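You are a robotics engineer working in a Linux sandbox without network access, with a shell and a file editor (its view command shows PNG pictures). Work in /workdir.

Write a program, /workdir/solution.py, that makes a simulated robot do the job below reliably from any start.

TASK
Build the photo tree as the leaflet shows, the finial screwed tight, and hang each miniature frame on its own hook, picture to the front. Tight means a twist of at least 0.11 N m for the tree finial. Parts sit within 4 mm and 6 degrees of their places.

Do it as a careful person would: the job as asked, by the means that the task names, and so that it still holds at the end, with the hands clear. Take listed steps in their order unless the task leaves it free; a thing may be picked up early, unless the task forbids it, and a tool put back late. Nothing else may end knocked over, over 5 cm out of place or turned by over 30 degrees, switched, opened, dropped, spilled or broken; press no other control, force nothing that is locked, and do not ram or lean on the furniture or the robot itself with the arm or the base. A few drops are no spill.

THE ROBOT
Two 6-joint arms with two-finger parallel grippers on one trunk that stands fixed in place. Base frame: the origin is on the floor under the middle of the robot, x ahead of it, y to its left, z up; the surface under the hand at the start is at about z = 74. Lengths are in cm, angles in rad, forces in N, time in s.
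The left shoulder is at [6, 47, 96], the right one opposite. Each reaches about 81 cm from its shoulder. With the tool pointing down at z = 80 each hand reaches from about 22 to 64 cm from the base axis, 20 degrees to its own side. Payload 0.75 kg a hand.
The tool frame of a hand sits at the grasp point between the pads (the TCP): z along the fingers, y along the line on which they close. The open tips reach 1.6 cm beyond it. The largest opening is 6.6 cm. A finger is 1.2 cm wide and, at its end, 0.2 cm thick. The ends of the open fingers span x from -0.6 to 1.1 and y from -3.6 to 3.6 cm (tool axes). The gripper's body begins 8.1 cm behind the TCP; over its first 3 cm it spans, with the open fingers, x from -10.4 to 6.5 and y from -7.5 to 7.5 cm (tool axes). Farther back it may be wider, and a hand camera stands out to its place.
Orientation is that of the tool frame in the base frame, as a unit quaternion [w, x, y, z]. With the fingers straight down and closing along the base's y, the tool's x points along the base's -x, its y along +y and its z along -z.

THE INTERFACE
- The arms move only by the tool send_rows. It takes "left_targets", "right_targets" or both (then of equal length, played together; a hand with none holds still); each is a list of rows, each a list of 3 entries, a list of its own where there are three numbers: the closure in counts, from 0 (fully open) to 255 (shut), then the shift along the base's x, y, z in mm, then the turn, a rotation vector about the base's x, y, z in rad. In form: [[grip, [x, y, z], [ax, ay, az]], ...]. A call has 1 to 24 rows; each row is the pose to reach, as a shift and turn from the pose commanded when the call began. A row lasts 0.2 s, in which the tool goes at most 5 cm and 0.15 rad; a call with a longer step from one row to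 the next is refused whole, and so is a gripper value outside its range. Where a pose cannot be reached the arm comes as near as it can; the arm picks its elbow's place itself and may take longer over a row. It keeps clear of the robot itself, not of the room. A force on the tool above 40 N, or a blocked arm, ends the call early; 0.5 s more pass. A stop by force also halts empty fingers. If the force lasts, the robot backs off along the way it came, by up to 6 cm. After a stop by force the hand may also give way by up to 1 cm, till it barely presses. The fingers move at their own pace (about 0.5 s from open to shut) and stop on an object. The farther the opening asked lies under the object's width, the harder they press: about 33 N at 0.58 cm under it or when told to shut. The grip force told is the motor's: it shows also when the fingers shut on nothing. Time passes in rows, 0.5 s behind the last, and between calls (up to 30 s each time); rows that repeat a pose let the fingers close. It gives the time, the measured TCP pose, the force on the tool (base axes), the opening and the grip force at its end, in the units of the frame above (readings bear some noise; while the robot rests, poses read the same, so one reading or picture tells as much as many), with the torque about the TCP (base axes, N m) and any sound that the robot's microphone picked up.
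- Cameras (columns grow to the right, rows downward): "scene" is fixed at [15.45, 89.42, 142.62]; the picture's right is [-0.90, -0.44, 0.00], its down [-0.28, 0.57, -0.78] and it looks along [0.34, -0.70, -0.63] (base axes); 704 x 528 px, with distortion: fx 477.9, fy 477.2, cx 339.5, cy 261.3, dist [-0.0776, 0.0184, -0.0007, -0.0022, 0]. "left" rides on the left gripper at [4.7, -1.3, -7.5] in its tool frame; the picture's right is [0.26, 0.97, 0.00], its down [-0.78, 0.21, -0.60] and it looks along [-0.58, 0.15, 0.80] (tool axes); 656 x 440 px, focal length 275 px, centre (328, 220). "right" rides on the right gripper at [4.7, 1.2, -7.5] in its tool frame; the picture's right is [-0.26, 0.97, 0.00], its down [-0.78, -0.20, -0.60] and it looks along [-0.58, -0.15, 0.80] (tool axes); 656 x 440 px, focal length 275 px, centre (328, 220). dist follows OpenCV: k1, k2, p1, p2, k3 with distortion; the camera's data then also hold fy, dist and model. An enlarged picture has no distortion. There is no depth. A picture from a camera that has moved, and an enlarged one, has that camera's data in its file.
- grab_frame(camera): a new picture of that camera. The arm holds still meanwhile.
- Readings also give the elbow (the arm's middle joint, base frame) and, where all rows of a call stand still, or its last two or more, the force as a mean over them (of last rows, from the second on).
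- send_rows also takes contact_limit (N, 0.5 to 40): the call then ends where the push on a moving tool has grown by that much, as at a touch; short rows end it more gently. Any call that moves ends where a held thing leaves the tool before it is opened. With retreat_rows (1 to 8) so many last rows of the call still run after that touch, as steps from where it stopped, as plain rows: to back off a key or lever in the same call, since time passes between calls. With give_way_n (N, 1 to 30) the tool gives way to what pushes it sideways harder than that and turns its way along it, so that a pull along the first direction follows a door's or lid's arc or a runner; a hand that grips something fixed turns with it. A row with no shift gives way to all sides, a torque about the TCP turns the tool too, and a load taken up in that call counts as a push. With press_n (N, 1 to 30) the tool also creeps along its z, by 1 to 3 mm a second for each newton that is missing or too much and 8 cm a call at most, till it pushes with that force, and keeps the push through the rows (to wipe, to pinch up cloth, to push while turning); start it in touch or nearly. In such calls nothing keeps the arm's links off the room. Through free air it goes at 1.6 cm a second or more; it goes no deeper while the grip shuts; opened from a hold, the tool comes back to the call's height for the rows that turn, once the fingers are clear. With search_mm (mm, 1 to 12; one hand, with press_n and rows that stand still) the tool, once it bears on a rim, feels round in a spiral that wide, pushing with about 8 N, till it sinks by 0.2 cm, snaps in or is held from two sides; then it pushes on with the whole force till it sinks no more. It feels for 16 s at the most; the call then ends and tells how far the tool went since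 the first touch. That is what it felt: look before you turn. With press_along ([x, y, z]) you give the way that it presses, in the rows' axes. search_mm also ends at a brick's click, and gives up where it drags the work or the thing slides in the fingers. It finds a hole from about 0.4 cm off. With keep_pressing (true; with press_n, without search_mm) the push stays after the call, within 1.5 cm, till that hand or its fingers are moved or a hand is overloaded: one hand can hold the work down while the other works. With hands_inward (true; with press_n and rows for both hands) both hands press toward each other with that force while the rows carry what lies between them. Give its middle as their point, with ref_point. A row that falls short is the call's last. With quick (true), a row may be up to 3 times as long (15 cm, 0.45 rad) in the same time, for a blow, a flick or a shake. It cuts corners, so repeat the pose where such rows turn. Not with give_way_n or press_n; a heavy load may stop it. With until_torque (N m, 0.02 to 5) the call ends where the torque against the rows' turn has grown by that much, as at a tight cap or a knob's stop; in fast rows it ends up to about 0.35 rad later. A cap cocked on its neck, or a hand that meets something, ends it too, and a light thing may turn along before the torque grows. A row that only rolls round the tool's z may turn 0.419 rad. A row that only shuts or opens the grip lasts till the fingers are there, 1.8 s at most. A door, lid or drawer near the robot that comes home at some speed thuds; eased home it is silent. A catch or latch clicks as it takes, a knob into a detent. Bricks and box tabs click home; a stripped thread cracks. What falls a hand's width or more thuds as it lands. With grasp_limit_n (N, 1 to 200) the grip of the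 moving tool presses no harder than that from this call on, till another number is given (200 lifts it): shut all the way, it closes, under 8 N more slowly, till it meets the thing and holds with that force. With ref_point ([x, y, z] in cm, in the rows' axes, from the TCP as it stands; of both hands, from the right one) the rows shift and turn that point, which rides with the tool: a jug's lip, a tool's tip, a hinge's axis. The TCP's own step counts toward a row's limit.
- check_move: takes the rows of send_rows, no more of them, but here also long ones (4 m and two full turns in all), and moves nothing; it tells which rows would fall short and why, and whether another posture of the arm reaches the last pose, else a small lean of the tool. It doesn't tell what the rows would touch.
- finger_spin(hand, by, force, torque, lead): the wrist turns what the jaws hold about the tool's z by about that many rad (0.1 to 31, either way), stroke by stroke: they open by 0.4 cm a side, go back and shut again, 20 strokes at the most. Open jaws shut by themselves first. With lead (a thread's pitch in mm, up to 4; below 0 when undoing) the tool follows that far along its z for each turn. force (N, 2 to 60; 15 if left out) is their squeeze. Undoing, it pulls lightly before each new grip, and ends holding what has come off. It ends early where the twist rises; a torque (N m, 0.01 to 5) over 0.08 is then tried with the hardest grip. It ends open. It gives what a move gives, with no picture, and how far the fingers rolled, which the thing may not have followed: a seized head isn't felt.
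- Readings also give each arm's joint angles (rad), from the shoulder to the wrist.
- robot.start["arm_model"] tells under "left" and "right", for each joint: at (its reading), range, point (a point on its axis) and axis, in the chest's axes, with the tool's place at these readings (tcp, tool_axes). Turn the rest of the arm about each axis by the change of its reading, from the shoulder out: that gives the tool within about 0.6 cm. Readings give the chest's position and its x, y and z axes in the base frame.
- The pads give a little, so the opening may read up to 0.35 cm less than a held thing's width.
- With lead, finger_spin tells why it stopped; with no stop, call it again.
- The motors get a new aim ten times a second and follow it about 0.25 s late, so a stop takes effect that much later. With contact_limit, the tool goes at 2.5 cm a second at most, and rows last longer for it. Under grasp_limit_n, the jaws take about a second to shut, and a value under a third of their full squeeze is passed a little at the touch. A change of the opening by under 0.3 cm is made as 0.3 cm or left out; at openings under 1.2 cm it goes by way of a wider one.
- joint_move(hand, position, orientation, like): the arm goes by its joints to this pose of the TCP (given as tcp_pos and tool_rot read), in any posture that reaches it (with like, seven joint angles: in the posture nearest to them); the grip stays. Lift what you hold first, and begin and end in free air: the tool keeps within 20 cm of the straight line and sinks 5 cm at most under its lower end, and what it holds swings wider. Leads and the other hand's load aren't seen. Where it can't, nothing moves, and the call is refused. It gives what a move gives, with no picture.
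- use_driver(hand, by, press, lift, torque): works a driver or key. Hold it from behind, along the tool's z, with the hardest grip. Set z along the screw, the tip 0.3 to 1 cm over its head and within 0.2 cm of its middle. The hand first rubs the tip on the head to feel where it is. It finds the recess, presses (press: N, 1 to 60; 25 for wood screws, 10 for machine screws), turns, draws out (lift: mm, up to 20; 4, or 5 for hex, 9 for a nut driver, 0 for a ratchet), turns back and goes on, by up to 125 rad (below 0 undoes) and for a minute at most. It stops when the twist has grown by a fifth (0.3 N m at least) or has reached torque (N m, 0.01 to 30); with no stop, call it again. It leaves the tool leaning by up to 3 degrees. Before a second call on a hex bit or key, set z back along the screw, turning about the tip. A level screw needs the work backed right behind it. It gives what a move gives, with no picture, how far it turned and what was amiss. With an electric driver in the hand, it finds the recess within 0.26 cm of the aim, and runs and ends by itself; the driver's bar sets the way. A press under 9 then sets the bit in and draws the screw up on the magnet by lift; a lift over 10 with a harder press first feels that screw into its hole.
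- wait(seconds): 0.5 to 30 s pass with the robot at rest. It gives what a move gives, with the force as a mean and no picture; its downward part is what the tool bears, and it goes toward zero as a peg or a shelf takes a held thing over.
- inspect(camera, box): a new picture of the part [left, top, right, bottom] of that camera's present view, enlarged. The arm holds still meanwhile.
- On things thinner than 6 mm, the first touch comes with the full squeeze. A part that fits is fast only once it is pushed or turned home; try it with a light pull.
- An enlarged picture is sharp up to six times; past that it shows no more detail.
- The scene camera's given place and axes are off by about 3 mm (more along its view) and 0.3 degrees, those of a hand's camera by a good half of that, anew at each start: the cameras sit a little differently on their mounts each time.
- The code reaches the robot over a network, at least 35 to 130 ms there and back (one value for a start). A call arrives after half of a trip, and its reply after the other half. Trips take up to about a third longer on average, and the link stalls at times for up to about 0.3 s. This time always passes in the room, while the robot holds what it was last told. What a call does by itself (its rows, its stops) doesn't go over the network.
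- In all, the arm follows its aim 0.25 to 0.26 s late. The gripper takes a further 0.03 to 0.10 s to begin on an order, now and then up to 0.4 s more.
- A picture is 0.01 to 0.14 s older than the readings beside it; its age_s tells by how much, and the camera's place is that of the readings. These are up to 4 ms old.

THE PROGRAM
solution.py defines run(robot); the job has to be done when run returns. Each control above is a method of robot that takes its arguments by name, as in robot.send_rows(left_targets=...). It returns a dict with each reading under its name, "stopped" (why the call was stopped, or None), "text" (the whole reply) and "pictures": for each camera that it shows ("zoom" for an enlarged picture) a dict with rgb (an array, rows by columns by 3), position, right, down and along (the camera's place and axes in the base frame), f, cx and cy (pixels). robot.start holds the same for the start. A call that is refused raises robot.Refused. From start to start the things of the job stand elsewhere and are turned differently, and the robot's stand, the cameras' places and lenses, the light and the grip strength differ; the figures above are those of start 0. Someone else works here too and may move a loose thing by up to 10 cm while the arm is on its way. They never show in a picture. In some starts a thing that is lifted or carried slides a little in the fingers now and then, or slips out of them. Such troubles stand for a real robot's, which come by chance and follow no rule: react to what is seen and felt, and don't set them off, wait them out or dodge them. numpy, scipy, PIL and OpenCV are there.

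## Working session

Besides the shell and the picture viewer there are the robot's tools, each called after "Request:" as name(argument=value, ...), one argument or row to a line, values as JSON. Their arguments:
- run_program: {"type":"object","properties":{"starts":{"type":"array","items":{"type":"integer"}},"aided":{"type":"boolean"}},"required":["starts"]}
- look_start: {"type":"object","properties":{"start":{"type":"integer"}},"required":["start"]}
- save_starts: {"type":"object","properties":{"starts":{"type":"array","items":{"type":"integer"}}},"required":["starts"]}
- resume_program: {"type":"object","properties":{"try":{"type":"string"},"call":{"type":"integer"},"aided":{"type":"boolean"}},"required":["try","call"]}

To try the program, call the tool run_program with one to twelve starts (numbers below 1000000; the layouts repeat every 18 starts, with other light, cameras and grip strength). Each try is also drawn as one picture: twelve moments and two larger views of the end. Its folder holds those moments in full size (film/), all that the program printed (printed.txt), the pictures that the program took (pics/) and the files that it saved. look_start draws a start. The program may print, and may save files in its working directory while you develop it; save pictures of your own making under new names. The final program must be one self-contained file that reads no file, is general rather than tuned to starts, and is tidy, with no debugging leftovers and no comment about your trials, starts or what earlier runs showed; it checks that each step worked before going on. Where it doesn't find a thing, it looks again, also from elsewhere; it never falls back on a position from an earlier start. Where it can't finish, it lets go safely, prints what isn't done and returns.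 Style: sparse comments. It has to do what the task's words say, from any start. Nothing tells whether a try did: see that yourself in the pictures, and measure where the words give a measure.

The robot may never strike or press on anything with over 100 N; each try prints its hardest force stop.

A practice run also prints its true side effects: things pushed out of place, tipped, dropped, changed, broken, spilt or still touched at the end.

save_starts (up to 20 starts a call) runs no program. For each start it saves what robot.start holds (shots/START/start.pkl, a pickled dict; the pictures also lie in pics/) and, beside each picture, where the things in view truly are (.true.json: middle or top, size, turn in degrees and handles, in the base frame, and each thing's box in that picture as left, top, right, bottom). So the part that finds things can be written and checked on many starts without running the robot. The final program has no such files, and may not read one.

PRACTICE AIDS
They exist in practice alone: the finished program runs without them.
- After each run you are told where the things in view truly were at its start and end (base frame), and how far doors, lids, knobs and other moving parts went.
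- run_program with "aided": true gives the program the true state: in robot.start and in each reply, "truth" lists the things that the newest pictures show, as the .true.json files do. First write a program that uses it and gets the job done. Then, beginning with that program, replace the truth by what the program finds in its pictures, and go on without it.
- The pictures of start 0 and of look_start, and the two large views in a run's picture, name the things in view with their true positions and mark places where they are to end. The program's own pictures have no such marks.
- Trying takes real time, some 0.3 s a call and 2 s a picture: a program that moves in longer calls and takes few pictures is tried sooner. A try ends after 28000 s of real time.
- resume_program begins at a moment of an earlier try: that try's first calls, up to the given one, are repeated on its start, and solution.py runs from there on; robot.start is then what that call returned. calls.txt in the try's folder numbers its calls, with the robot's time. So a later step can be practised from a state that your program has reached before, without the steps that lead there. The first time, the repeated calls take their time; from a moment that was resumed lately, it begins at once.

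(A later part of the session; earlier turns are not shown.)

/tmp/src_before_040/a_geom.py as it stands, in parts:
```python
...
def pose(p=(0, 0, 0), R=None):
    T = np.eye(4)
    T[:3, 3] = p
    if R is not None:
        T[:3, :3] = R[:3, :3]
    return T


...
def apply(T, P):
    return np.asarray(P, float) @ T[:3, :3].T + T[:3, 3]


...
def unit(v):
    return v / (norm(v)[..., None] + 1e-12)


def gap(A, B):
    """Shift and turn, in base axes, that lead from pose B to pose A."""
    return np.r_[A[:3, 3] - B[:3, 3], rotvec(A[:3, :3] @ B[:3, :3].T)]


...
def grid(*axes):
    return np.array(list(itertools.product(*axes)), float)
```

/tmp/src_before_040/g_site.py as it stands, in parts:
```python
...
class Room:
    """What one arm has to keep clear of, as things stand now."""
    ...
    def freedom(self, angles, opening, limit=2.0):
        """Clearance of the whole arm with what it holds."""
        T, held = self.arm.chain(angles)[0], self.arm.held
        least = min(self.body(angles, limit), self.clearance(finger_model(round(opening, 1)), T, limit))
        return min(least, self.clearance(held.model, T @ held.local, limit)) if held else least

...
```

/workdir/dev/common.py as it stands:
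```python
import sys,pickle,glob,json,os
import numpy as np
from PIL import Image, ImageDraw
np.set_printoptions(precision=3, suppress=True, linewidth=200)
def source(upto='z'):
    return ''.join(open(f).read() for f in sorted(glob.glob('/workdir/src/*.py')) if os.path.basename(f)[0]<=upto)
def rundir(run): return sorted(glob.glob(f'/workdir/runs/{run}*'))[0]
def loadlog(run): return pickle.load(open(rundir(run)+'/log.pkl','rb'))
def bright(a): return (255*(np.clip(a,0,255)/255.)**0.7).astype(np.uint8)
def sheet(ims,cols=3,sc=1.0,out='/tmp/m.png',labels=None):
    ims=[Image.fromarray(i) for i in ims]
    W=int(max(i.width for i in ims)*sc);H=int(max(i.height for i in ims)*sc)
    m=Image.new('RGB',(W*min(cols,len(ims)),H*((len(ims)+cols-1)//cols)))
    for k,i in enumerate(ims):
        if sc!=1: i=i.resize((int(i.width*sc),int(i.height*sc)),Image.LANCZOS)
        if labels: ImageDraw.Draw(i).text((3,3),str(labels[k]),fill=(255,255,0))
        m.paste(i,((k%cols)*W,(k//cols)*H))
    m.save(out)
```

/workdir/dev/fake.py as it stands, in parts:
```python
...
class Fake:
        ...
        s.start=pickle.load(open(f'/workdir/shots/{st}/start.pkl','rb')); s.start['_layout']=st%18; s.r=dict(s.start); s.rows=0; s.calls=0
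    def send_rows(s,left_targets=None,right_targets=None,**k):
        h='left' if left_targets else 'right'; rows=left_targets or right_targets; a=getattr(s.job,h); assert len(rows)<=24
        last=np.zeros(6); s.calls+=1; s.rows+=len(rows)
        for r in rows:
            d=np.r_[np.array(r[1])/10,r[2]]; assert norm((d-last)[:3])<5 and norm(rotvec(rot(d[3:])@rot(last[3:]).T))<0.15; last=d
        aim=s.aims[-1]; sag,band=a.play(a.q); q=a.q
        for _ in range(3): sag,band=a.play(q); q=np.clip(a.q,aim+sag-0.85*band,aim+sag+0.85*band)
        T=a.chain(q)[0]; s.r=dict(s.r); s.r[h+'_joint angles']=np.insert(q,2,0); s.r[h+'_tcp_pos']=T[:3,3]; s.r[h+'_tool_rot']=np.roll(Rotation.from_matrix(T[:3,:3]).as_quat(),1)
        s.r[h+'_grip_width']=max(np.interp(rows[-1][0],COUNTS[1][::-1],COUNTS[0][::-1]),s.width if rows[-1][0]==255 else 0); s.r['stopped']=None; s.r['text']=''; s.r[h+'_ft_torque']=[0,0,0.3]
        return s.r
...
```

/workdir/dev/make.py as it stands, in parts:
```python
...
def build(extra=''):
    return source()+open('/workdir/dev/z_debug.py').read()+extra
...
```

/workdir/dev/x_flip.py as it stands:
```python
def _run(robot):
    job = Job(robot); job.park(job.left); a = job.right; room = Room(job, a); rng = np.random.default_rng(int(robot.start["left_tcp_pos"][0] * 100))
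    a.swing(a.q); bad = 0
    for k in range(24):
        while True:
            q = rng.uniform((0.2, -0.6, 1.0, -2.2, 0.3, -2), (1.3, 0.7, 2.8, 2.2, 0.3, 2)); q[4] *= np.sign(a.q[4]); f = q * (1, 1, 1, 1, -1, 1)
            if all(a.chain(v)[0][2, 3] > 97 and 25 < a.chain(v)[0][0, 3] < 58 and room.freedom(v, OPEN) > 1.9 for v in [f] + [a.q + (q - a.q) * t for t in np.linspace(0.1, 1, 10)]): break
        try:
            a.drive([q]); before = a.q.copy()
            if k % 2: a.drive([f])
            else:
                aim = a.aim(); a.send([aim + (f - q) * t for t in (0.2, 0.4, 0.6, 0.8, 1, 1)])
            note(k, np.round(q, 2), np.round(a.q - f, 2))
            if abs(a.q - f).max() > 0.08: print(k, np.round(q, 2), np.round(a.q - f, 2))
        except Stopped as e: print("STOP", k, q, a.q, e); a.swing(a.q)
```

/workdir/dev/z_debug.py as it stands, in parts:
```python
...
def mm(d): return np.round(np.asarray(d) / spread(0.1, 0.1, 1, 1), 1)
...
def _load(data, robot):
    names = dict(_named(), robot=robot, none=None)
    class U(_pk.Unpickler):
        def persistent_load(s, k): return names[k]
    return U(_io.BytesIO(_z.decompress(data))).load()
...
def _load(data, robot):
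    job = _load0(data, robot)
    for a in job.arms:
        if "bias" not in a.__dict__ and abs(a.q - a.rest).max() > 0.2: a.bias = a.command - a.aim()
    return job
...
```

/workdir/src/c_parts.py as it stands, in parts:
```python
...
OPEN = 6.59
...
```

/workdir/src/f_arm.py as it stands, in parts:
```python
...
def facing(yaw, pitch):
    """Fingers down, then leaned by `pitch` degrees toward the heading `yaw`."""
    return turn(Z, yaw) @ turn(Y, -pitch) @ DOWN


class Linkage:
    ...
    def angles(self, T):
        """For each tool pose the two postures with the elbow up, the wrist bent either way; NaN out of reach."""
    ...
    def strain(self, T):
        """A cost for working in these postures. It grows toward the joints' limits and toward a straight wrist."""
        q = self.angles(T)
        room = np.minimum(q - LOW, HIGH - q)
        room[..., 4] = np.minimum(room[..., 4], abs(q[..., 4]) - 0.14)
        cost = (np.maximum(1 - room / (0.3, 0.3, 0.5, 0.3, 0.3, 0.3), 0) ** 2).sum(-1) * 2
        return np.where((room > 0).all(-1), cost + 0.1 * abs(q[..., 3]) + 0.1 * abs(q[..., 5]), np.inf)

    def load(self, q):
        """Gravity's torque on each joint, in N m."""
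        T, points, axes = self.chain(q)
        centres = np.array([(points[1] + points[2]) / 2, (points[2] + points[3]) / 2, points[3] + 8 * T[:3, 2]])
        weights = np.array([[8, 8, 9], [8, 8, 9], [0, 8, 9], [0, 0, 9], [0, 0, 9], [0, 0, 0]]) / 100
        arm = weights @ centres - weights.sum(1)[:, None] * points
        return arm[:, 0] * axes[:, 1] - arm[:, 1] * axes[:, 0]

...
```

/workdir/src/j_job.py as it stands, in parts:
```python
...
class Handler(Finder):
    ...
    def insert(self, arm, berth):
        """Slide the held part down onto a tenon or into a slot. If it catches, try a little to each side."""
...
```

```bash
cd /workdir; C=3 S=0.7 python3 dev/show.py 042_start48 347-354 366 367 371 372 373 374; sed -n 345,362p runs/042_start48/calls.txt | cut -c1-150
```

```text
345 564.8 s send_rows
346 566.4 s send_rows
347 566.5 s grab_frame
348 566.7 s inspect
349 567.1 s inspect
350 569.4 s send_rows
351 571.0 s send_rows
352 571.1 s grab_frame
353 571.5 s inspect
354 571.7 s inspect
355 573.6 s send_rows
356 575.3 s send_rows
357 576.9 s send_rows
358 578.5 s send_rows
359 579.9 s send_rows
360 581.3 s send_rows
361 583.5 s send_rows
362 585.7 s send_rows
```

View /tmp/m.png

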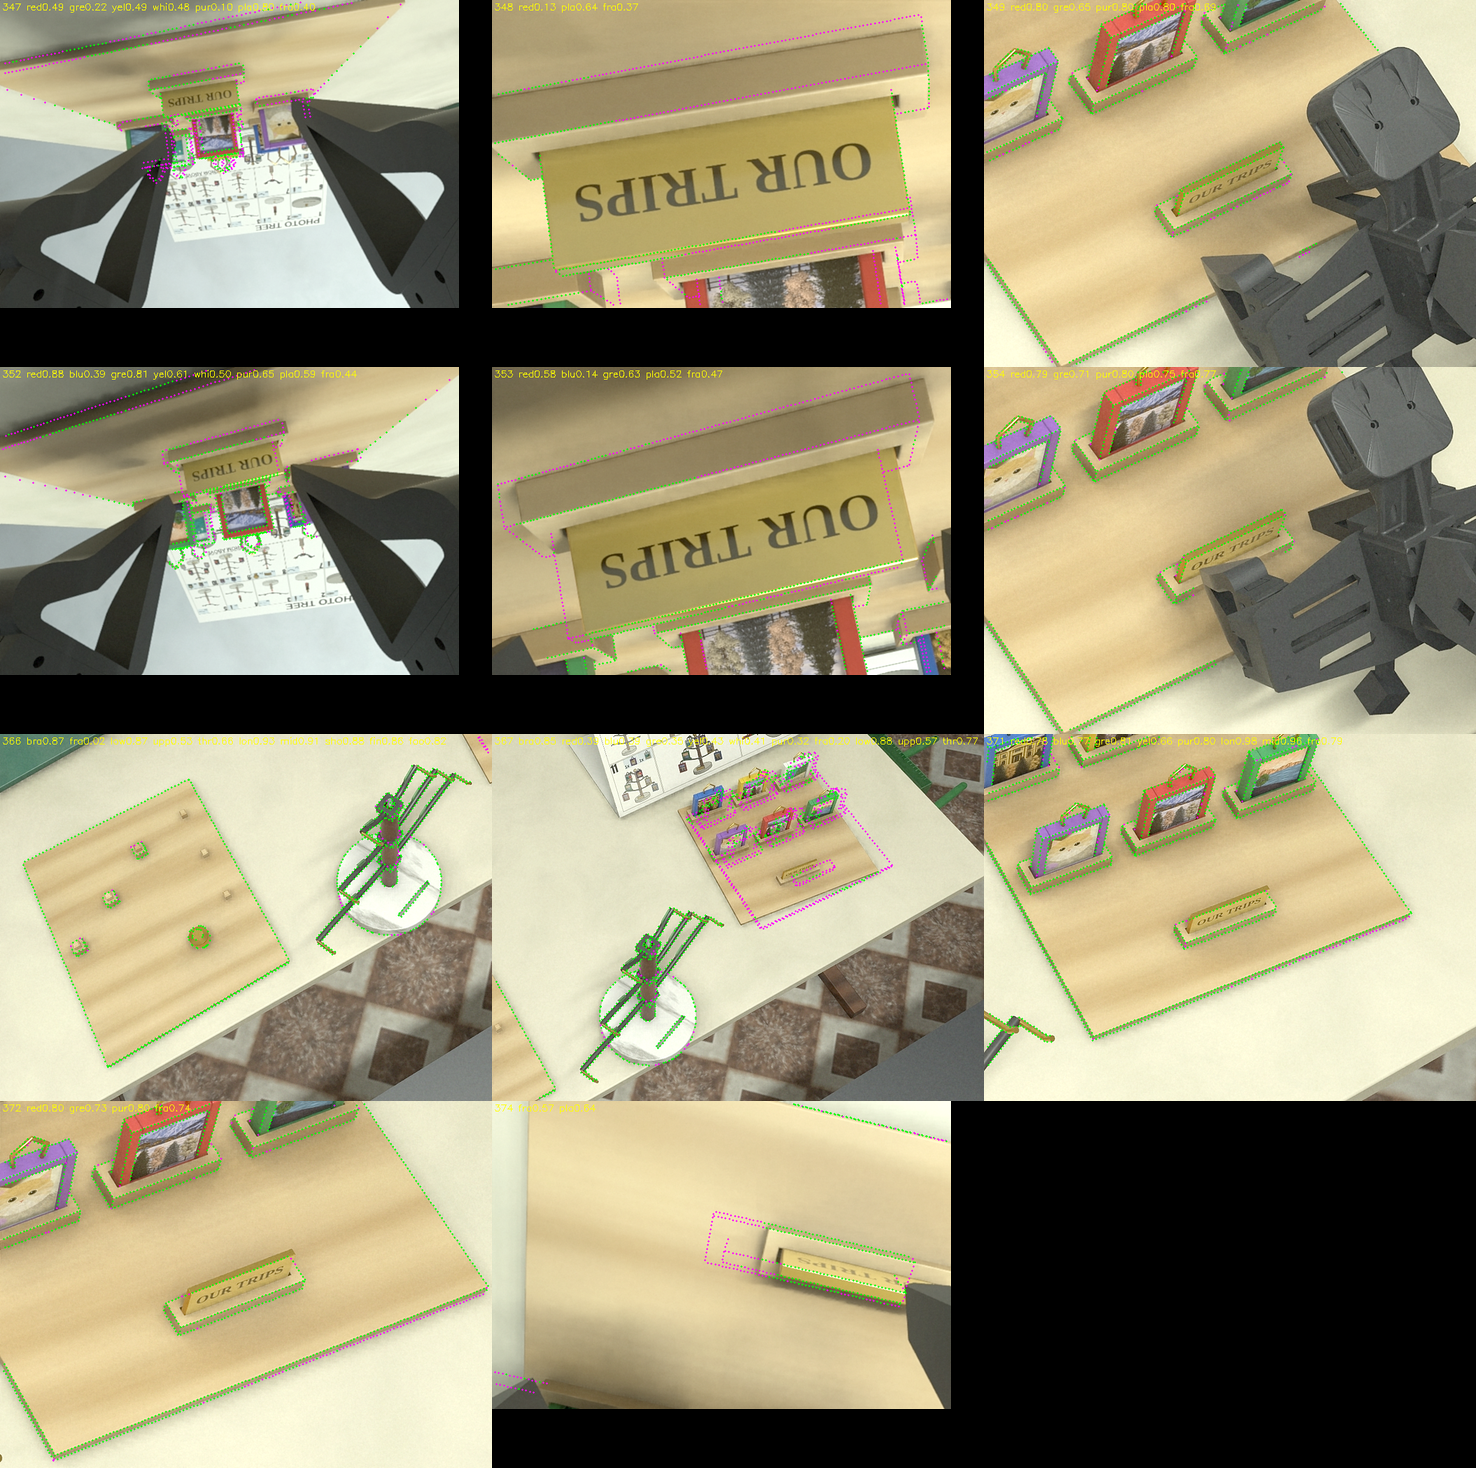

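```bash
cd /workdir; grep -E "calibrated" runs/042_start48/notes.txt | cut -c1-250; grep -E "plan|gripped foot|drag" runs/042_start48/notes.txt | head -8 | cut -c1-150; cat > /tmp/t.py <<'EOF'
import sys; sys.path.insert(0,'/workdir/dev')
from make import *
import types
exec(build())
base,fits,snaps=pickle.load(open(rundir('042_start48')+'/fits.pkl','rb'))
for c in sorted(snaps):
    if c<700 or c>1000:
        j=_load(snaps[c],types.SimpleNamespace()); a=j.right
        print(c,np.round(a.error[:6]*1000),np.round(a.error[7:11]*1000,1),np.round(a.error[12:15],2),'sd',np.round(np.sqrt(np.diag(j.belief.cov)[a.at][:6])*1000),mm(gap(a.camera.local,a.mount)))
print([(c,f[1],round(float(np.concatenate([m for _,_,m in f[2]]).mean()),2)) for c,f in fits.items() if f[1]=='right' and c<480 and f[2]])
EOF
python3 /tmp/t.py | awk 'NR<3 || NR>12' | cut -c1-1800
```

```text
[51] gripped foot 0.88 0.9 [ 0.5 -1.2  0.2  0.3 -0.1  0.1]
[54] TROUBLE Stopped('stopped in row 13 (left hand): the held thing left the tool; the commanded pose is now the measured one')  moved:942 < send:949 
[78] gripped foot 0.88 0.9 [ 0.9 -0.4 -0.7 -0.  -0.1 -0.1]
[79] drag [ 7.1  3.9 -0.7 -0.2  0.   1.3] [16.3, -7.9, -3.8] 0.9
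[80] drag [-1.6 -1.4 -0.7 -0.   0.1  0.2] [12.2, -7.2, -6.1] 0.9
[86] plan lower trunk left goal [-1.    0.    0.    0.    0.42 -0.91] 0.3
[99] plan lower trunk left goal [-1.   -0.    0.   -0.    0.4  -0.92] 0.2
[123] plan long left goal [ 0.  1.  0.  0.  0. -1.] 0.3
41 [ 0. -0. -0.  0.  0. -0.] [ 0.  0. -0.  0.] [-0. -0. -0.] sd [30. 30. 30. 30. 30. 30.] [ 0.  0. -0. -0. -0. -0.]
54 [ 0. -0. -0.  0.  0. -0.] [ 0.  0. -0.  0.] [-0. -0. -0.] sd [30. 30. 30. 30. 30. 30.] [ 0.  0. -0. -0. -0. -0.]
257 [ 0.  0. -0.  0.  0. -0.] [ 0.  0. -0.  0.] [-0. -0.  0.] sd [30. 30. 30. 30. 30. 30.] [-0.  0. -0. -0. -0. -0.]
281 [ 0.  0. -0.  0.  0. -0.] [ 0.  0. -0.  0.] [-0. -0.  0.] sd [30. 30. 30. 30. 30. 30.] [-0.  0. -0. -0. -0. -0.]
295 [ 0.  0. -0.  0.  0. -0.] [ 0.  0. -0.  0.] [-0.  0.  0.] sd [30. 30. 30. 30. 30. 30.] [-0.  0. -0. -0. -0. -0.]
323 [ 0.  0. -0.  0.  0. -0.] [ 0.  0. -0.  0.] [-0.  0.  0.] sd [30. 30. 30. 30. 30. 30.] [-0.  0. -0. -0. -0. -0.]
343 [ 0.  0. -0.  0.  0. -0.] [ 0.  0. -0.  0.] [-0.  0.  0.] sd [30. 30. 30. 30. 30. 30.] [-0.  0. -0. -0. -0. -0.]
361 [ 66.  -0.   8. -24. -34. -34.] [-0.1  0.4  0.2 -1.6] [-0.16  0.19 -0.04] sd [ 9. 14. 12. 16.  9. 15.] [ 0.5  0.5 -0.3  0.1 -0.1 -0. ]
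374 [ 42.   9.   3. -67. -16. -17.] [-0.2 -1.   2.8 -7.7] [-0.31  0.4   0.07] sd [ 5. 13. 11.  5.  6.  8.] [ 1.6  0.7 -2.8  0.4 -0.1 -0. ]
387 [ 45.  23.   3. -76. -14.  -7.] [ -1.5  -1.   11.5 -14.1] [-0.3   0.41  0.31] sd [ 4. 12. 10.  4.  5.  6.] [ 1.6 -0.1 -2.   0.5 -0.2  0. ]
395 [ 45.  22.   3. -76. -14.  -7.] [ -1.5  -1.   11.4 -14.2] [-0.29  0.41  0.31] sd [ 4. 12. 10.  4.  5.  6.] [ 1.6 -0.1 -2.   0.5 -0.2  0. ]
410 [ 48.  25.   6. -78. -16.  -2.] [ -1.9  -0.9  12.6 -12.9] [-0.25  0.41  0.39] sd [ 4. 12. 10.  4.  4.  6.] [ 1.8 -0.2 -1.6  0.5 -0.2  0. ]
419 [ 48.  23.   6. -80. -18.  -3.] [ -1.7  -1.1  11.6 -11.7] [-0.25  0.42  0.38] sd [ 4. 12.  9.  3.  4.  6.] [ 2.1 -0.4 -1.7  0.6 -0.1  0. ]
423 [ 48.  23.   6. -80. -18.  -3.] [ -1.7  -1.1  11.6 -11.8] [-0.25  0.42  0.38] sd [ 4. 12.  9.  3.  4.  6.] [ 2.1 -0.4 -1.7  0.6 -0.1  0. ]
439 [ 41.  13.  10. -89. -25.  -5.] [-0.1 -2.1 13.  -8. ] [-0.2   0.27  0.52] sd [ 3. 11.  9.  3.  4.  5.] [ 5.7  4.  -2.3  0.3  0.3 -0. ]
447 [ 41.  11.  10. -90. -25.  -6.] [-0.  -1.7 13.3 -7.4] [-0.19  0.29  0.48] sd [ 3. 11.  9.  3.  4.  5.] [ 5.8  3.9 -2.4  0.3  0.3 -0. ]
464 [ 39.  16.   5. -91. -22. -10.] [-0.5 -1.5 20.7 -9. ] [-0.33  0.31  0.5 ] sd [ 3. 11.  9.  3.  4.  5.] [ 5.1  3.2 -1.9  0.3  0.2  0. ]
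594 [ 40.  29.  -4. -97. -21.  -7.] [ -1.2  -0.2  16.1 -13.1] [-0.47  0.13  0.57] sd [3. 8. 8. 2. 3. 5.] [ 3.6  4.5 -2.5 -0.1  0.3 -0. ]
609 [ 40.  28.  -4. -97. -21.  -7.] [ -1.2  -0.2  16.1 -13.1] [-0.48  0.13  0.57] sd [3. 8. 8. 2. 3. 5.] [ 3.6  4.5 -2.5 -0.1  0.3 -0. ]
626 [ 40.  29.  -4. -98. -21.  -6.] [ -1.3  -0.1  15.5 -13. ] [-0.48  0.12  0.57] sd [3. 8. 8. 2. 3. 5.] [ 3.6  4.6 -2.5 -0.1  0.3 -0. ]
1017 [  36.    6.   12. -100.  -14.   -9.] [ -0.4  -1.2 -20.3 -10.6] [-0.45  0.22  0.07] sd [2. 5. 4. 1. 1. 5.] [ 2.4  2.2 -3.5 -0.1 -0.1  0. ]
1020 [  36.    6.   12. -100.  -14.   -9.] [ -0.4  -1.2 -20.4 -10.6] [-0.45  0.22  0.07] sd [2. 5. 4. 1. 1. 5.] [ 2.4  2.2 -3.5 -0.1 -0.1  0. ]
1042 [ 35.   3.  10. -98. -11. -10.] [ -0.1  -0.6 -24.8  -6.6] [-0.45  0.23 -0.03] sd [2. 5. 4. 1. 1. 4.] [ 2.4  1.8 -3.7  0.1 -0.1  0. ]
1058 [ 35.   2.   9. -98. -10. -10.] [ -0.   -0.6 -25.8  -7.8] [-0.46  0.23 -0.05] sd [2. 5. 4. 1. 1. 4.] [ 2.5  1.9 -3.9  0.1 -0.   0. ]
1088 [ 34.   8.   5. -99. -10. -10.] [ -0.2  -0.5 -27.1  -7.2] [-0.5   0.21  0.03] sd [2. 4. 4. 1. 1. 4.] [ 2.5  1.7 -4.3  0.  -0.   0. ]
[(347, 'right', 0.43), (348, 'right', 0.44), (352, 'right', 0.57), (353, 'right', 0.48), (374, 'right', 0.59), (376, 'right', 0.43), (377, 'right', 0.67), (380, 'right', 0.46), (381, 'right', 0.66), (398, 'right', 0.42), (399, 'right', 0.56), (402, 'right', 0.47), (403, 'right', 0.58), (419, 'right', 0.56), (425, 'right', 0.45), (426, 'right', 0.58), (429, 'right', 0.53), (430, 'right', 0.47), (432, 'right', 0.57), (433, 'right', 0.57), (447, 'right', 0.7), (449, 'right', 0.76), (450, 'right', 0.94), (453, 'right', 0.71), (454, 'right', 0.9), (461, 'right', 0.79), (462, 'right', 0.91), (468, 'right', 0.74), (469, 'right', 0.82), (472, 'right', 0.86)]
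```

```bash
cd /workdir; grep -c calibrated runs/042*/notes.txt runs/035*/notes.txt | sed 's/runs.//; s/.notes.txt//' | tr '\n' ' '; echo; head -14 runs/042_start48/notes.txt | cut -c1-200; cat > /tmp/t.py <<'EOF'
import sys; sys.path.insert(0,'/workdir/dev')
from make import *
import types
exec(build())
for run in ('042_start48','042_start50','042_start36','042_start42','042_start37'):
    base,fits,snaps=pickle.load(open(rundir(run)+'/fits.pkl','rb'))
    j=_load(snaps[min(snaps)],types.SimpleNamespace())
    for arm,b in ((j.right,j.frame_board),(j.left,j.branch_board)):
        out=[]
        for distance in (21,27,33):
            target=b.T[:3,3]; options=[]
            for yaw,pitch in grid(range(-180, 180, 20), range(-25, 36, 10)):
                R, ray = facing(yaw, pitch), apply(arm.camera.local, distance * unit(np.array([0, -0.3, 1])))
                T = pose(target - R[:3, :3] @ ray, R)
                options.append((arm.strain(T)[0]+ abs(pitch + 5) / 20,T))
            ok=[o for o in options if o[0]<20]
            room=Room(j,arm)
            out.append((distance,len(ok),round(max([room.freedom(arm.angles(T)[0],OPEN) for c,T in ok],default=-9),1)))
        print(run,arm.name,np.round(target),out)
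EOF
python3 /tmp/t.py
```

```text
042_start36:0 042_start37:0 042_start38:0 042_start39:0 042_start40:0 042_start41:0 042_start42:0 042_start44:0 042_start45:0 042_start47:0 042_start48:0 042_start50:0 035_start1:0 035_start10:0 035_start13:0 035_start17:0 035_start2:0 035_start3:0 035_start6:0 035_start7:0 
[5] candidate branch board [52.7 37.2 74. ] 0.83 scene
[6] rests ['0:0.83', '0:0.83'] 1
[6] stock [0.85 0.83 0.82] [('low', 1), ('upp', 0), ('thr', 2)]
[6] pinned branch board [52.6 37.3 74.9] -89 0 [0.64]
[7] candidate frame board [ 55.  -27.5  74. ] 0.85 scene
[8] rests ['0:0.80', '0:0.80'] 1
[8] stock [0.78 0.75 0.79 0.77 0.59 0.76 0.86] [('red', 1), ('blu', 3), ('gre', 2), ('yel', 4), ('whi', 5), ('pur', 0), ('pla', 6)]
[8] pinned frame board [ 55.1 -27.8  74.8] -93 0 [0.76]
[11] stock [0.85 0.82 0.87] [('low', 0), ('upp', 1), ('thr', 2)]
[13] candidate foot [59.2  6.5 74. ] 0.68 scene
[17] rests ['0:0.65', '0:0.65'] 2
[17] pinned foot [59.3  6.4 75.8] -90 0 [0.83, 0.84]
[19] edge [33.5  6.4] [59.41  6.36]
[21] candidate long [40.3 25.6 74.7] 0.86 scene
042_start48 right [ 55. -28.  74.] [(21, 95, 2.0), (27, 85, 2.0), (33, 76, 2.0)]
042_start48 left [53. 37. 74.] [(21, 107, 2.0), (27, 99, 2.0), (33, 92, 2.0)]
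042_start50 right [ 55. -38.  74.] [(21, 103, 2.0), (27, 97, 2.0), (33, 88, 2.0)]
042_start50 left [57. 27. 74.] [(21, 88, 2.0), (27, 78, 2.0), (33, 69, 2.0)]
042_start36 right [ 51. -27.  74.] [(21, 104, 2.0), (27, 95, 2.0), (33, 88, 2.0)]
042_start36 left [50. 41. 74.] [(21, 115, 2.0), (27, 111, 2.0), (33, 101, 2.0)]
042_start42 right [ 51. -35.  74.] [(21, 112, 2.0), (27, 107, 2.0), (33, 98, 2.0)]
042_start42 left [53. 28. 74.] [(21, 99, 2.0), (27, 92, 2.0), (33, 83, 2.0)]
042_start37 right [ 41. -27.  74.] [(21, 117, 2.0), (27, 114, 2.0), (33, 109, 2.0)]
042_start37 left [42. 41. 74.] [(21, 117, 2.0), (27, 117, 2.0), (33, 111, 2.0)]
```

```bash
cd /workdir; cat > /tmp/t.py <<'EOF'
import sys; sys.path.insert(0,'/workdir/dev')
from common import *
_,log=loadlog('042_start42')
for c in (782,783,784):
    n,k,r=log[c-1]; print(c,n,[ (a,len(v)) for a,v in k.items() if 'targets' in a], r.get('left_joint angles'), r.get('left_tcp_pos'), r['text'][:160].replace('\n',' | '))
n,k,r=log[783]
for row in k['left_targets']: print(np.round(row[1]),np.round(row[2],2),end='; ')
print()
# overall match of hand pictures
import collections
for run in sorted(glob.glob('/workdir/runs/042*')):
    base,fits,snaps=pickle.load(open(run+'/fits.pkl','rb'))
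    v=np.array([float(np.concatenate([m for _,_,m in f[2]]).astype(float).mean()) for c,f in fits.items() if f[1]!='scene' and f[2] and sum(len(m) for _,_,m in f[2])>60])
    print(run[-7:],len(v),np.percentile(v,[1,3,10,25,50]).round(2),(v<0.55).sum())
EOF
python3 /tmp/t.py; awk -F'[][]' '$2>=215 && $2<=310' runs/042_start40/notes.txt | cut -c1-170 | grep -v "  down"
```

```text
782 send_rows [('right_targets', 24)] [0.738, -1.306, 0.0, 2.754, -0.028, 1.101, 0.042] [16.35, 38.26, 96.7] t: 1190.8 | left_tcp_pos: [16.35, 38.26, 96.7] | left_tool_rot: [0.275, 0.328, 0.898, -0.098] | left_wrist_force: [2.0, -1.7, 1.1] | left_ft_torque: [0.01, 0.0, -0.05] | 
783 send_rows [('right_targets', 14)] [0.738, -1.306, 0.0, 2.754, -0.028, 1.101, 0.042] [16.35, 38.26, 96.7] t: 1194.2 | left_tcp_pos: [16.35, 38.26, 96.7] | left_tool_rot: [0.275, 0.328, 0.898, -0.098] | left_wrist_force: [1.5, -1.5, 0.4] | left_mean force: [1.89, -1.33, 0.15
784 send_rows [('left_targets', 24)] [1.326, -1.318, 0.0, 2.693, -0.227, 1.552, 0.567] [11.83, 42.25, 96.08] t: 1196.2 | left_tcp_pos: [11.83, 42.25, 96.08] | left_tool_rot: [0.155, 0.357, 0.921, -0.02] | left_wrist_force: [-0.4, -3.6, -6.0] | left_ft_torque: [-0.22, -0.15, 0.
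[ 0. -0.  4.] [-0.  0.  0.]; [-17.   4.  -1.] [ 0.04  0.07 -0.02]; [-30.  11.  -4.] [ 0.1   0.13 -0.03]; [-40.  22.  -6.] [ 0.15  0.16 -0.03]; [-45.  33.  -5.] [ 0.21  0.17 -0.02]; [-46.  45.  -3.] [ 0.26  0.17 -0.01]; [-44.  56.   1.] [0.31 0.15 0.02]; [-38.  66.   7.] [0.34 0.11 0.05]; [-30.  73.  15.] [0.36 0.06 0.09]; [-19.  78.  23.] [0.36 0.01 0.13]; [-8. 80. 34.] [ 0.33 -0.05  0.17]; [-8. 80. 34.] [ 0.33 -0.05  0.17]; [-17.  65.  57.] [ 0.32 -0.05  0.21]; [-25.  47.  78.] [ 0.3  -0.04  0.25]; [-32.  26.  97.] [ 0.28 -0.03  0.29]; [-38.   4. 112.] [ 0.26 -0.03  0.32]; [-43. -21. 125.] [ 0.24 -0.03  0.36]; [-45. -47. 135.] [ 0.23 -0.02  0.39]; [-47. -73. 142.] [ 0.21 -0.02  0.42]; [-46. -99. 147.] [ 0.2  -0.01  0.45]; [ -43. -126.  149.] [ 0.19 -0.01  0.48]; [ -39. -152.  149.] [ 0.17 -0.01  0.51]; [ -33. -177.  147.] [ 0.16 -0.01  0.54]; [ -25. -203.  144.] [ 0.15 -0.    0.56]; 
start36 288 [0.63 0.66 0.68 0.71 0.76] 0
start37 249 [0.65 0.69 0.72 0.75 0.79] 1
start38 356 [0.59 0.65 0.69 0.72 0.77] 3
start39 6 [0.04 0.12 0.4  0.81 0.84] 1
start40 340 [0.63 0.67 0.72 0.77 0.81] 2
start41 251 [0.66 0.71 0.73 0.76 0.8 ] 0
start42 347 [0.5  0.57 0.71 0.76 0.81] 10
start44 298 [0.69 0.74 0.77 0.82 0.85] 0
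start45 238 [0.66 0.68 0.72 0.75 0.79] 0
start47 288 [0.66 0.69 0.72 0.75 0.79] 2
start48 305 [0.43 0.48 0.67 0.76 0.82] 12
start50 105 [0.74 0.76 0.8  0.83 0.85] 0
[218] measure 0.51 0.80 [ 0.2  0.2 -0.6  0.4 -1.  -0.4] slid [-0.1  0.   0.  -0.2 -0.4 -0.1] doubt 0.018
[223] left middle 0.66 [-0.4  0.3  0.  -0.1 -0.4 -0.4]
[223] SNAP threaded trunk
[223] plan threaded trunk left goal [ 0.    1.    0.    0.82 -0.   -0.57] 3.2
[228] confirm threaded trunk 0.79 [ 0.1  0.2 -0. ]
[232] confirm threaded trunk 0.75 [-0.  0.  0.]
[235] gripped threaded trunk 1.45 0.9 [ 1.  -0.4  0.2  0.1 -0.   0.1]
[237] TROUBLE Missing(<<run_path>.Thing object at 0x7f347c7972f0>) threaded trunk grip:1842 < hold:1845 < take:1850 < bring:2029 < mount:2308
[237] SNAP trouble
[238] ASTRAY [ 0.21 -0.75  0.26  0.89  0.99 -0.4 ] [ 0.45 -0.43  2.46 -1.02 -0.01  0.45] idth: 2.49
[238] TROUBLE Stopped('the left arm fell short')  moved:942 < send:949 < drive:988 < go:1255 < park:1290
[238] SNAP trouble
[241] tree [-16.54  -4.8 ] [ 1.66  0.32 71.73] [0.85 0.87 0.88]
[242] review {}
[243] review {}
[243] RELOCATE threaded trunk
[244] candidate threaded trunk [36.4 18.8 74.3] 0.83 scene
[247] rests ['0:0.78', '99:0.38', '101:0.39', '102:0.38', '1:0.78', '0:0.79b'] 2
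[247] pinned threaded trunk [36.3 18.4 78.8] -95 0 [0.88, 0.78]
[247] SNAP threaded trunk
[247] plan threaded trunk left goal [ 0.    1.    0.    0.82 -0.   -0.57] 3.0
[252] confirm threaded trunk 0.75 [-0.  -0.   0.1]
[256] confirm threaded trunk 0.78 [ 0.   0.1 -0. ]
[259] gripped threaded trunk 1.44 0.9 [ 0.6 -0.5 -0.4  0.  -0.1 -0.1]
[261] TROUBLE Missing(<<run_path>.Thing object at 0x7f347c7972f0>) threaded trunk grip:1842 < hold:1845 < take:1850 < bring:2029 < mount:2308
[261] SNAP trouble
[264] tree [-16.54  -4.76] [ 1.52  0.2  71.57] [0.84 0.87 0.88]
[265] review {}
[266] review {}
[266] RELOCATE threaded trunk
[267] candidate threaded trunk [36.5 18.9 74.3] 0.84 scene
[270] rests ['0:0.80', '100:0.38', '101:0.39', '102:0.38', '0:0.79', '0:0.24b', '0:0.80b', '0:0.80b'] 2
[270] pinned threaded trunk [36.3 18.4 78.8] -94 0 [0.88, 0.77]
[270] SNAP threaded trunk
[270] plan threaded trunk left goal [ 0.    1.    0.    0.82 -0.   -0.57] 3.1
[275] confirm threaded trunk 0.77 [-0.  -0.1  0.1]
[279] confirm threaded trunk 0.78 [-0.   0.1 -0. ]
[282] gripped threaded trunk 1.98 0.9 [ 0.7  0.  -1.1 -0.   0.5 -0.1]
[284] TROUBLE Missing(<<run_path>.Thing object at 0x7f347c7972f0>) threaded trunk grip:1842 < hold:1845 < take:1850 < bring:2029 < mount:2308
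[284] SNAP trouble
[287] tree [-16.53  -4.76] [ 1.53  0.2  71.56] [0.84 0.88 0.88]
[288] review {}
[289] review {}
[289] RELOCATE threaded trunk
[290] candidate threaded trunk [36.3 18.3 74.6] 0.85 scene
[293] rests ['0:0.79', '100:0.38', '96:0.39', '97:0.39', '0:0.77', '0:0.80b', '0:0.80b'] 2
[293] pinned threaded trunk [36.4 18.4 78.8] -94 0 [0.89, 0.78]
[293] SNAP threaded trunk
[293] plan threaded trunk left goal [ 0.    1.    0.    0.82 -0.   -0.57] 3.0
[298] confirm threaded trunk 0.78 [ 0.  -0.1  0.1]
[303] confirm threaded trunk 0.77 [-0.   0.1  0. ]
[305] gripped threaded trunk 0.79 0.9 [-0.9 -0.3 -0.6  0.1  0.3  0.1]
[309] in hand threaded trunk 0.69 [-2.  -0.2  0.7  0.1 -1.  -0.7]
[309] SNAP threaded trunk in hand
[309] plan threaded trunk left goal [ 0.01  1.    0.01  0.81  0.   -0.59] 0.9
right joints allow a turn about the tool's z of: [3.142, -4.712]
```

```bash
cd /workdir; awk -F'[][]' '$2>=469 && $2<=500' runs/042_start48/notes.txt | cut -c1-170; grep -E "review|FINAL|TROUBLE" runs/042_start48/notes.txt | tail -12 | cut -c1-200; grep -n "plate" runs/042_start48/notes.txt | tail -3 | cut -c1-200; python3 - <<'EOF'
import pickle,numpy as np
base,fits,snaps=pickle.load(open('/workdir/runs/042_start48/fits.pkl','rb'))
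print([(c,f[1][0],len(m),round(float(m.mean()),2)) for c,f in fits.items() if c>480 for n,u,m in f[2] if n=='plate' and (c<680 or c>1075)])
EOF
```

```text
[469] measure 0.88 0.63 [ 4.5 -5.8 25.6 -0.1 -0.6 -0.8] slid [-1.3  1.4 -0.2 -0.3  0.3  0.2] doubt 0.078
[472] measure 0.83 0.89 [-1.1 -1.1 14.9 -0.   5.9 -0.2] slid [ 0.   0.2 -0.3 -0.1 -0.   0.1] doubt 0.087
[478] ready [-0.  -0.5  6.3 -0.4 -0.3 -0. ]
[479]   down [ 0.8  0.   2.8  0.1 -0.1 -0.1] [1.8, 4.8, 5.8]
[480]   down [-1.8  1.9  3.4  0.6  0.5  0.1] [-1.5, -1.2, 5.9]
[481]   down [-1.8  1.9  3.4  0.6  0.4  0.2] [-5.3, -9.5, 6.1]
[482] measure 0.88 0.91 [-1.8  1.3 10.3 -2.1  6.2  0.7] slid [-0.2  0.4 -1.8  0.1 -2.8  0.1] doubt 0.089
[484] measure 0.89 0.91 [-0.7  1.1 10.8 -2.2  5.9  0.3] slid [ 0.3  0.3 -0.6  0.1 -0.   0.1] doubt 0.087
[486] measure 0.90 0.94 [-0.4  0.9 11.2 -2.   5.7 -0.1] slid [ 0.2  0.3 -0.4  0.1 -0.   0.1] doubt 0.084
[488] measure 0.91 0.95 [ 1.7 -0.1  9.7 -1.2  5.1  0. ] slid [ 0.7  0.3 -0.3  0.   1.1 -0. ] doubt 0.084
[489]   down [ 2.9 -0.6  0.4 -0.2  0.1 -0.2] [9.9, 19.3, -5.2]
[490]   down [ 2.4 -0.2 -1.6  0.3  0.3  0.1] [1.0, 5.9, 5.1]
[491]   down [ 2.3  0.  -1.6  0.4  0.3  0.1] [-10.3, -16.2, 6.7]
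[492]   down [-1.9  0.3  3.6  0.5  0.5 -0. ] [-8.8, -18.8, 7.7]
[493]   down [-2.2  1.   3.5  0.4  0.4  0. ] [-7.9, -13.0, 9.0]
[494] measure 0.88 0.92 [ 0.6  1.   2.2  0.5  0.  -0.1] slid [-0.   0.1  0.3  0.   0.3 -0.1] doubt 0.082
[498] measure 0.93 0.94 [ 0.4  0.  15.7 -0.   6.   0.2] slid [ 0.   0.2 -0.6  0.1 -0.4  0.1] doubt 0.084
[419] TROUBLE Trouble('no way to handle the plate')  bring:2025 < mount:2308 < work:2366 < build:2391
[422] review {}
[423] review {}
[439] TROUBLE Missing(<<run_path>.Thing object at 0x7fb2c1fcf070>) plate grip:1842 < hold:1845 < take:1850 < bring:2029 < mount:2308
[442] review {}
[443] review {}
[1017] TROUBLE Missing(<<run_path>.Thing object at 0x7fb2c181d3d0>) white watch:1760 < take:1858 < bring:2029 < mount:2308 < work:2366
[1019] review {'plate': '0.47'}
[1020] review {'white': '0.40', 'plate': '0.46'}
[1083] review {'upper': '0.49', 'plate': '0.47'}
[1084] review {'plate': '0.47'}
[1088] FINAL [0.1  0.06] [-0.25  0.42 -0.46] [[1.0, -1.0], [1.0, 0.0], [-1.0, -0.0], [0.0, 0.0], [-2.0, -0.0], [-1.0, -0.0]] 15
491:[1020] review {'white': '0.40', 'plate': '0.46'}
515:[1083] review {'upper': '0.49', 'plate': '0.47'}
516:[1084] review {'plate': '0.47'}
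[(482, 'r', 253, 0.88), (484, 'r', 258, 0.89), (486, 'r', 259, 0.9), (488, 'r', 252, 0.91), (494, 'r', 170, 0.88), (498, 'r', 260, 0.93), (508, 'r', 217, 0.89), (510, 'r', 222, 0.88), (512, 'r', 226, 0.91), (514, 'r', 212, 0.92), (522, 'r', 176, 0.92), (526, 'r', 266, 0.83), (538, 'r', 255, 0.89), (540, 'r', 255, 0.88), (542, 'r', 253, 0.86), (544, 'r', 253, 0.84), (546, 'r', 247, 0.81), (548, 'r', 241, 0.78), (550, 'r', 209, 0.86), (554, 'r', 178, 0.88), (558, 'r', 266, 0.89), (564, 'r', 176, 0.89), (566, 'r', 173, 0.92), (568, 'r', 168, 0.96), (570, 'r', 166, 0.97), (572, 'r', 167, 0.96), (574, 'r', 160, 0.98), (579, 'r', 178, 0.96), (585, 'r', 172, 0.97), (587, 'r', 158, 0.96), (589, 'r', 164, 0.97), (592, 'r', 55, 0.46), (593, 'r', 247, 0.53), (594, 's', 90, 0.45), (611, 'l', 13, 0.53), (621, 'l', 12, 0.59), (625, 'l', 11, 0.53), (628, 'l', 22, 0.4), (631, 'l', 22, 0.36), (1077, 'r', 23, 0.41), (1083, 's', 29, 0.47), (1084, 's', 30, 0.47), (1086, 'l', 20, 0.33), (1088, 's', 49, 0.46)]
```

```bash
cd /workdir; awk -F'[][]' '$2>=500 && $2<=596' runs/042_start48/notes.txt | cut -c1-130 | grep -v down; C=3 S=0.7 python3 dev/show.py 042_start48 494 522 554 566 574 587 589 593 594
```

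```text
[502] ready [-0.3  0.2  7.5  0.1  0.1 -0.1]
[508] measure 0.89 0.70 [-1.7  1.2  7.6 -2.8  6.1  0.4] slid [-0.5  0.2 -1.7 -0.  -3.3 -0.2] doubt 0.082
[510] measure 0.88 0.75 [-1.6  1.   7.8 -3.2  6.   0.3] slid [-0.   0.2 -0.3 -0.1 -0.4 -0.1] doubt 0.080
[512] measure 0.91 0.91 [-0.9  0.9  8.2 -2.8  5.6 -0.2] slid [ 0.3  0.2 -0.2 -0.1  0.3 -0.1] doubt 0.079
[514] measure 0.92 0.97 [ 2.6 -0.1  7.1 -2.4  4.8  0.1] slid [ 0.2 -0.  -0.1  0.1  0.9  0.1] doubt 0.079
[522] measure 0.92 0.81 [ 1.6  1.6  3.  -0.9  0.1  0.1] slid [-0.   0.2 -2.1  0.  -1.5 -0.1] doubt 0.080
[526] measure 0.83 0.80 [-2.   1.  17.  -0.1  6.   0.6] slid [-0.3  0.2 -0.4  0.2 -0.3 -0.2] doubt 0.081
[533] ready [-0.8 -1.2  7.2  0.   0.1 -0.2]
[538] measure 0.89 0.87 [-3.5  1.3 11.7  1.4  6.2  0.2] slid [-0.1 -0.2 -0.2  0.1  0.7 -0. ] doubt 0.081
[540] measure 0.88 0.82 [-2.2  0.5 11.5  1.1  5.9 -0.1] slid [-0.  -0.1  0.   0.1  0.  -0. ] doubt 0.079
[542] measure 0.86 0.70 [-1.5 -1.2 10.2  1.2  5.8 -0. ] slid [-0.2 -0.2  0.1  0.2  0.3  0. ] doubt 0.080
[544] measure 0.84 0.84 [-1.6 -1.4 10.1  1.3  5.9  0. ] slid [ 0.1 -0.2 -0.1  0.1  0.1  0. ] doubt 0.079
[546] measure 0.81 0.90 [-1.6 -0.8  9.6  2.7  5.9  0. ] slid [ 0.4 -0.1  0.7  0.   1.4 -0. ] doubt 0.080
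[548] measure 0.78 0.94 [-2.2 -0.8  8.7  3.1  5.7  0.2] slid [ 0.  -0.1 -0.  -0.1  0.1 -0. ] doubt 0.081
[550] measure 0.86 0.71 [ 1.7 -2.2  6.9  1.3  5.2 -0. ] slid [-0.3 -0.1 -0.8  0.  -1.3  0. ] doubt 0.080
[554] measure 0.88 0.94 [ 1.3  0.4  2.9 -1.   0.1 -0.2] slid [ 1.1  0.2 -1.1  0.3 -1.  -0.1] doubt 0.083
[558] measure 0.89 0.89 [-2.2  0.4 16.9 -0.1  6.1 -0. ] slid [-0.1 -0.   0.   0.3 -0.2  0. ] doubt 0.083
[560] ready [-0.1  1.2  7.4 -0.   0.2 -0.3]
[564] measure 0.89 0.91 [-3.7  3.7  3.4  4.   6.   0.4] slid [-2.2 -0.2  6.5  0.1  3.4  0. ] doubt 0.090
[566] measure 0.92 0.93 [-3.9  3.9  1.6  4.9  5.7  0.8] slid [-0.3 -0.1  1.1 -0.2  0.7 -0. ] doubt 0.088
[568] measure 0.96 0.91 [-3.8  2.2 -0.4  1.8  5.4  1.1] slid [-2.1 -0.   0.7 -0.1 -3.  -0.1] doubt 0.088
[570] measure 0.97 0.82 [-1.4  1.5 -1.3  1.6  4.8  1.3] slid [-0.2  0.   0.2 -0.1 -0.1 -0.1] doubt 0.087
[572] measure 0.96 0.77 [ 0.6  1.1 -1.6  1.5  4.2  1.2] slid [ 0.1  0.  -0.  -0.1  0.  -0.1] doubt 0.090
[574] measure 0.98 0.83 [ 2.1 -0.4 -3.7 -1.4 -0.2  0.1] slid [-0.9  0.1  0.2 -0.1 -1.5 -0.1] doubt 0.090
[579] measure 0.96 0.80 [-0.8 -0.1 15.7  0.2  6.  -0. ] slid [ 0.2 -0.  -0.4 -0.1  0.  -0.1] doubt 0.150
[581] ready [ 0.1 -0.2  6.7  0.1  0.2 -0. ]
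[585] measure 0.97 0.79 [-1.9  0.3  2.6  0.2  5.9  0.3] slid [-0.1  0.   0.1 -0.1 -0.1 -0.1] doubt 0.093
[587] measure 0.96 0.85 [ 1.  -0.9 -0.8 -0.   5.2  0.1] slid [-0.2  0.1  0.3 -0.1  0.  -0. ] doubt 0.146
[589] measure 0.97 0.71 [ 1.5  0.7 -1.4  0.6 -0.2  0.1] slid [-0.5  0.2  1.  -0.1  0.1 -0.1] doubt 0.098
[594] left plate 0.45 [ 0.1  0.4 -0.4 -2.2 -1.  -0.4]
[594] SNAP finial
[594] plan finial left goal [-0.5   0.87  0.    0.09  0.05 -0.99] 0.7
```

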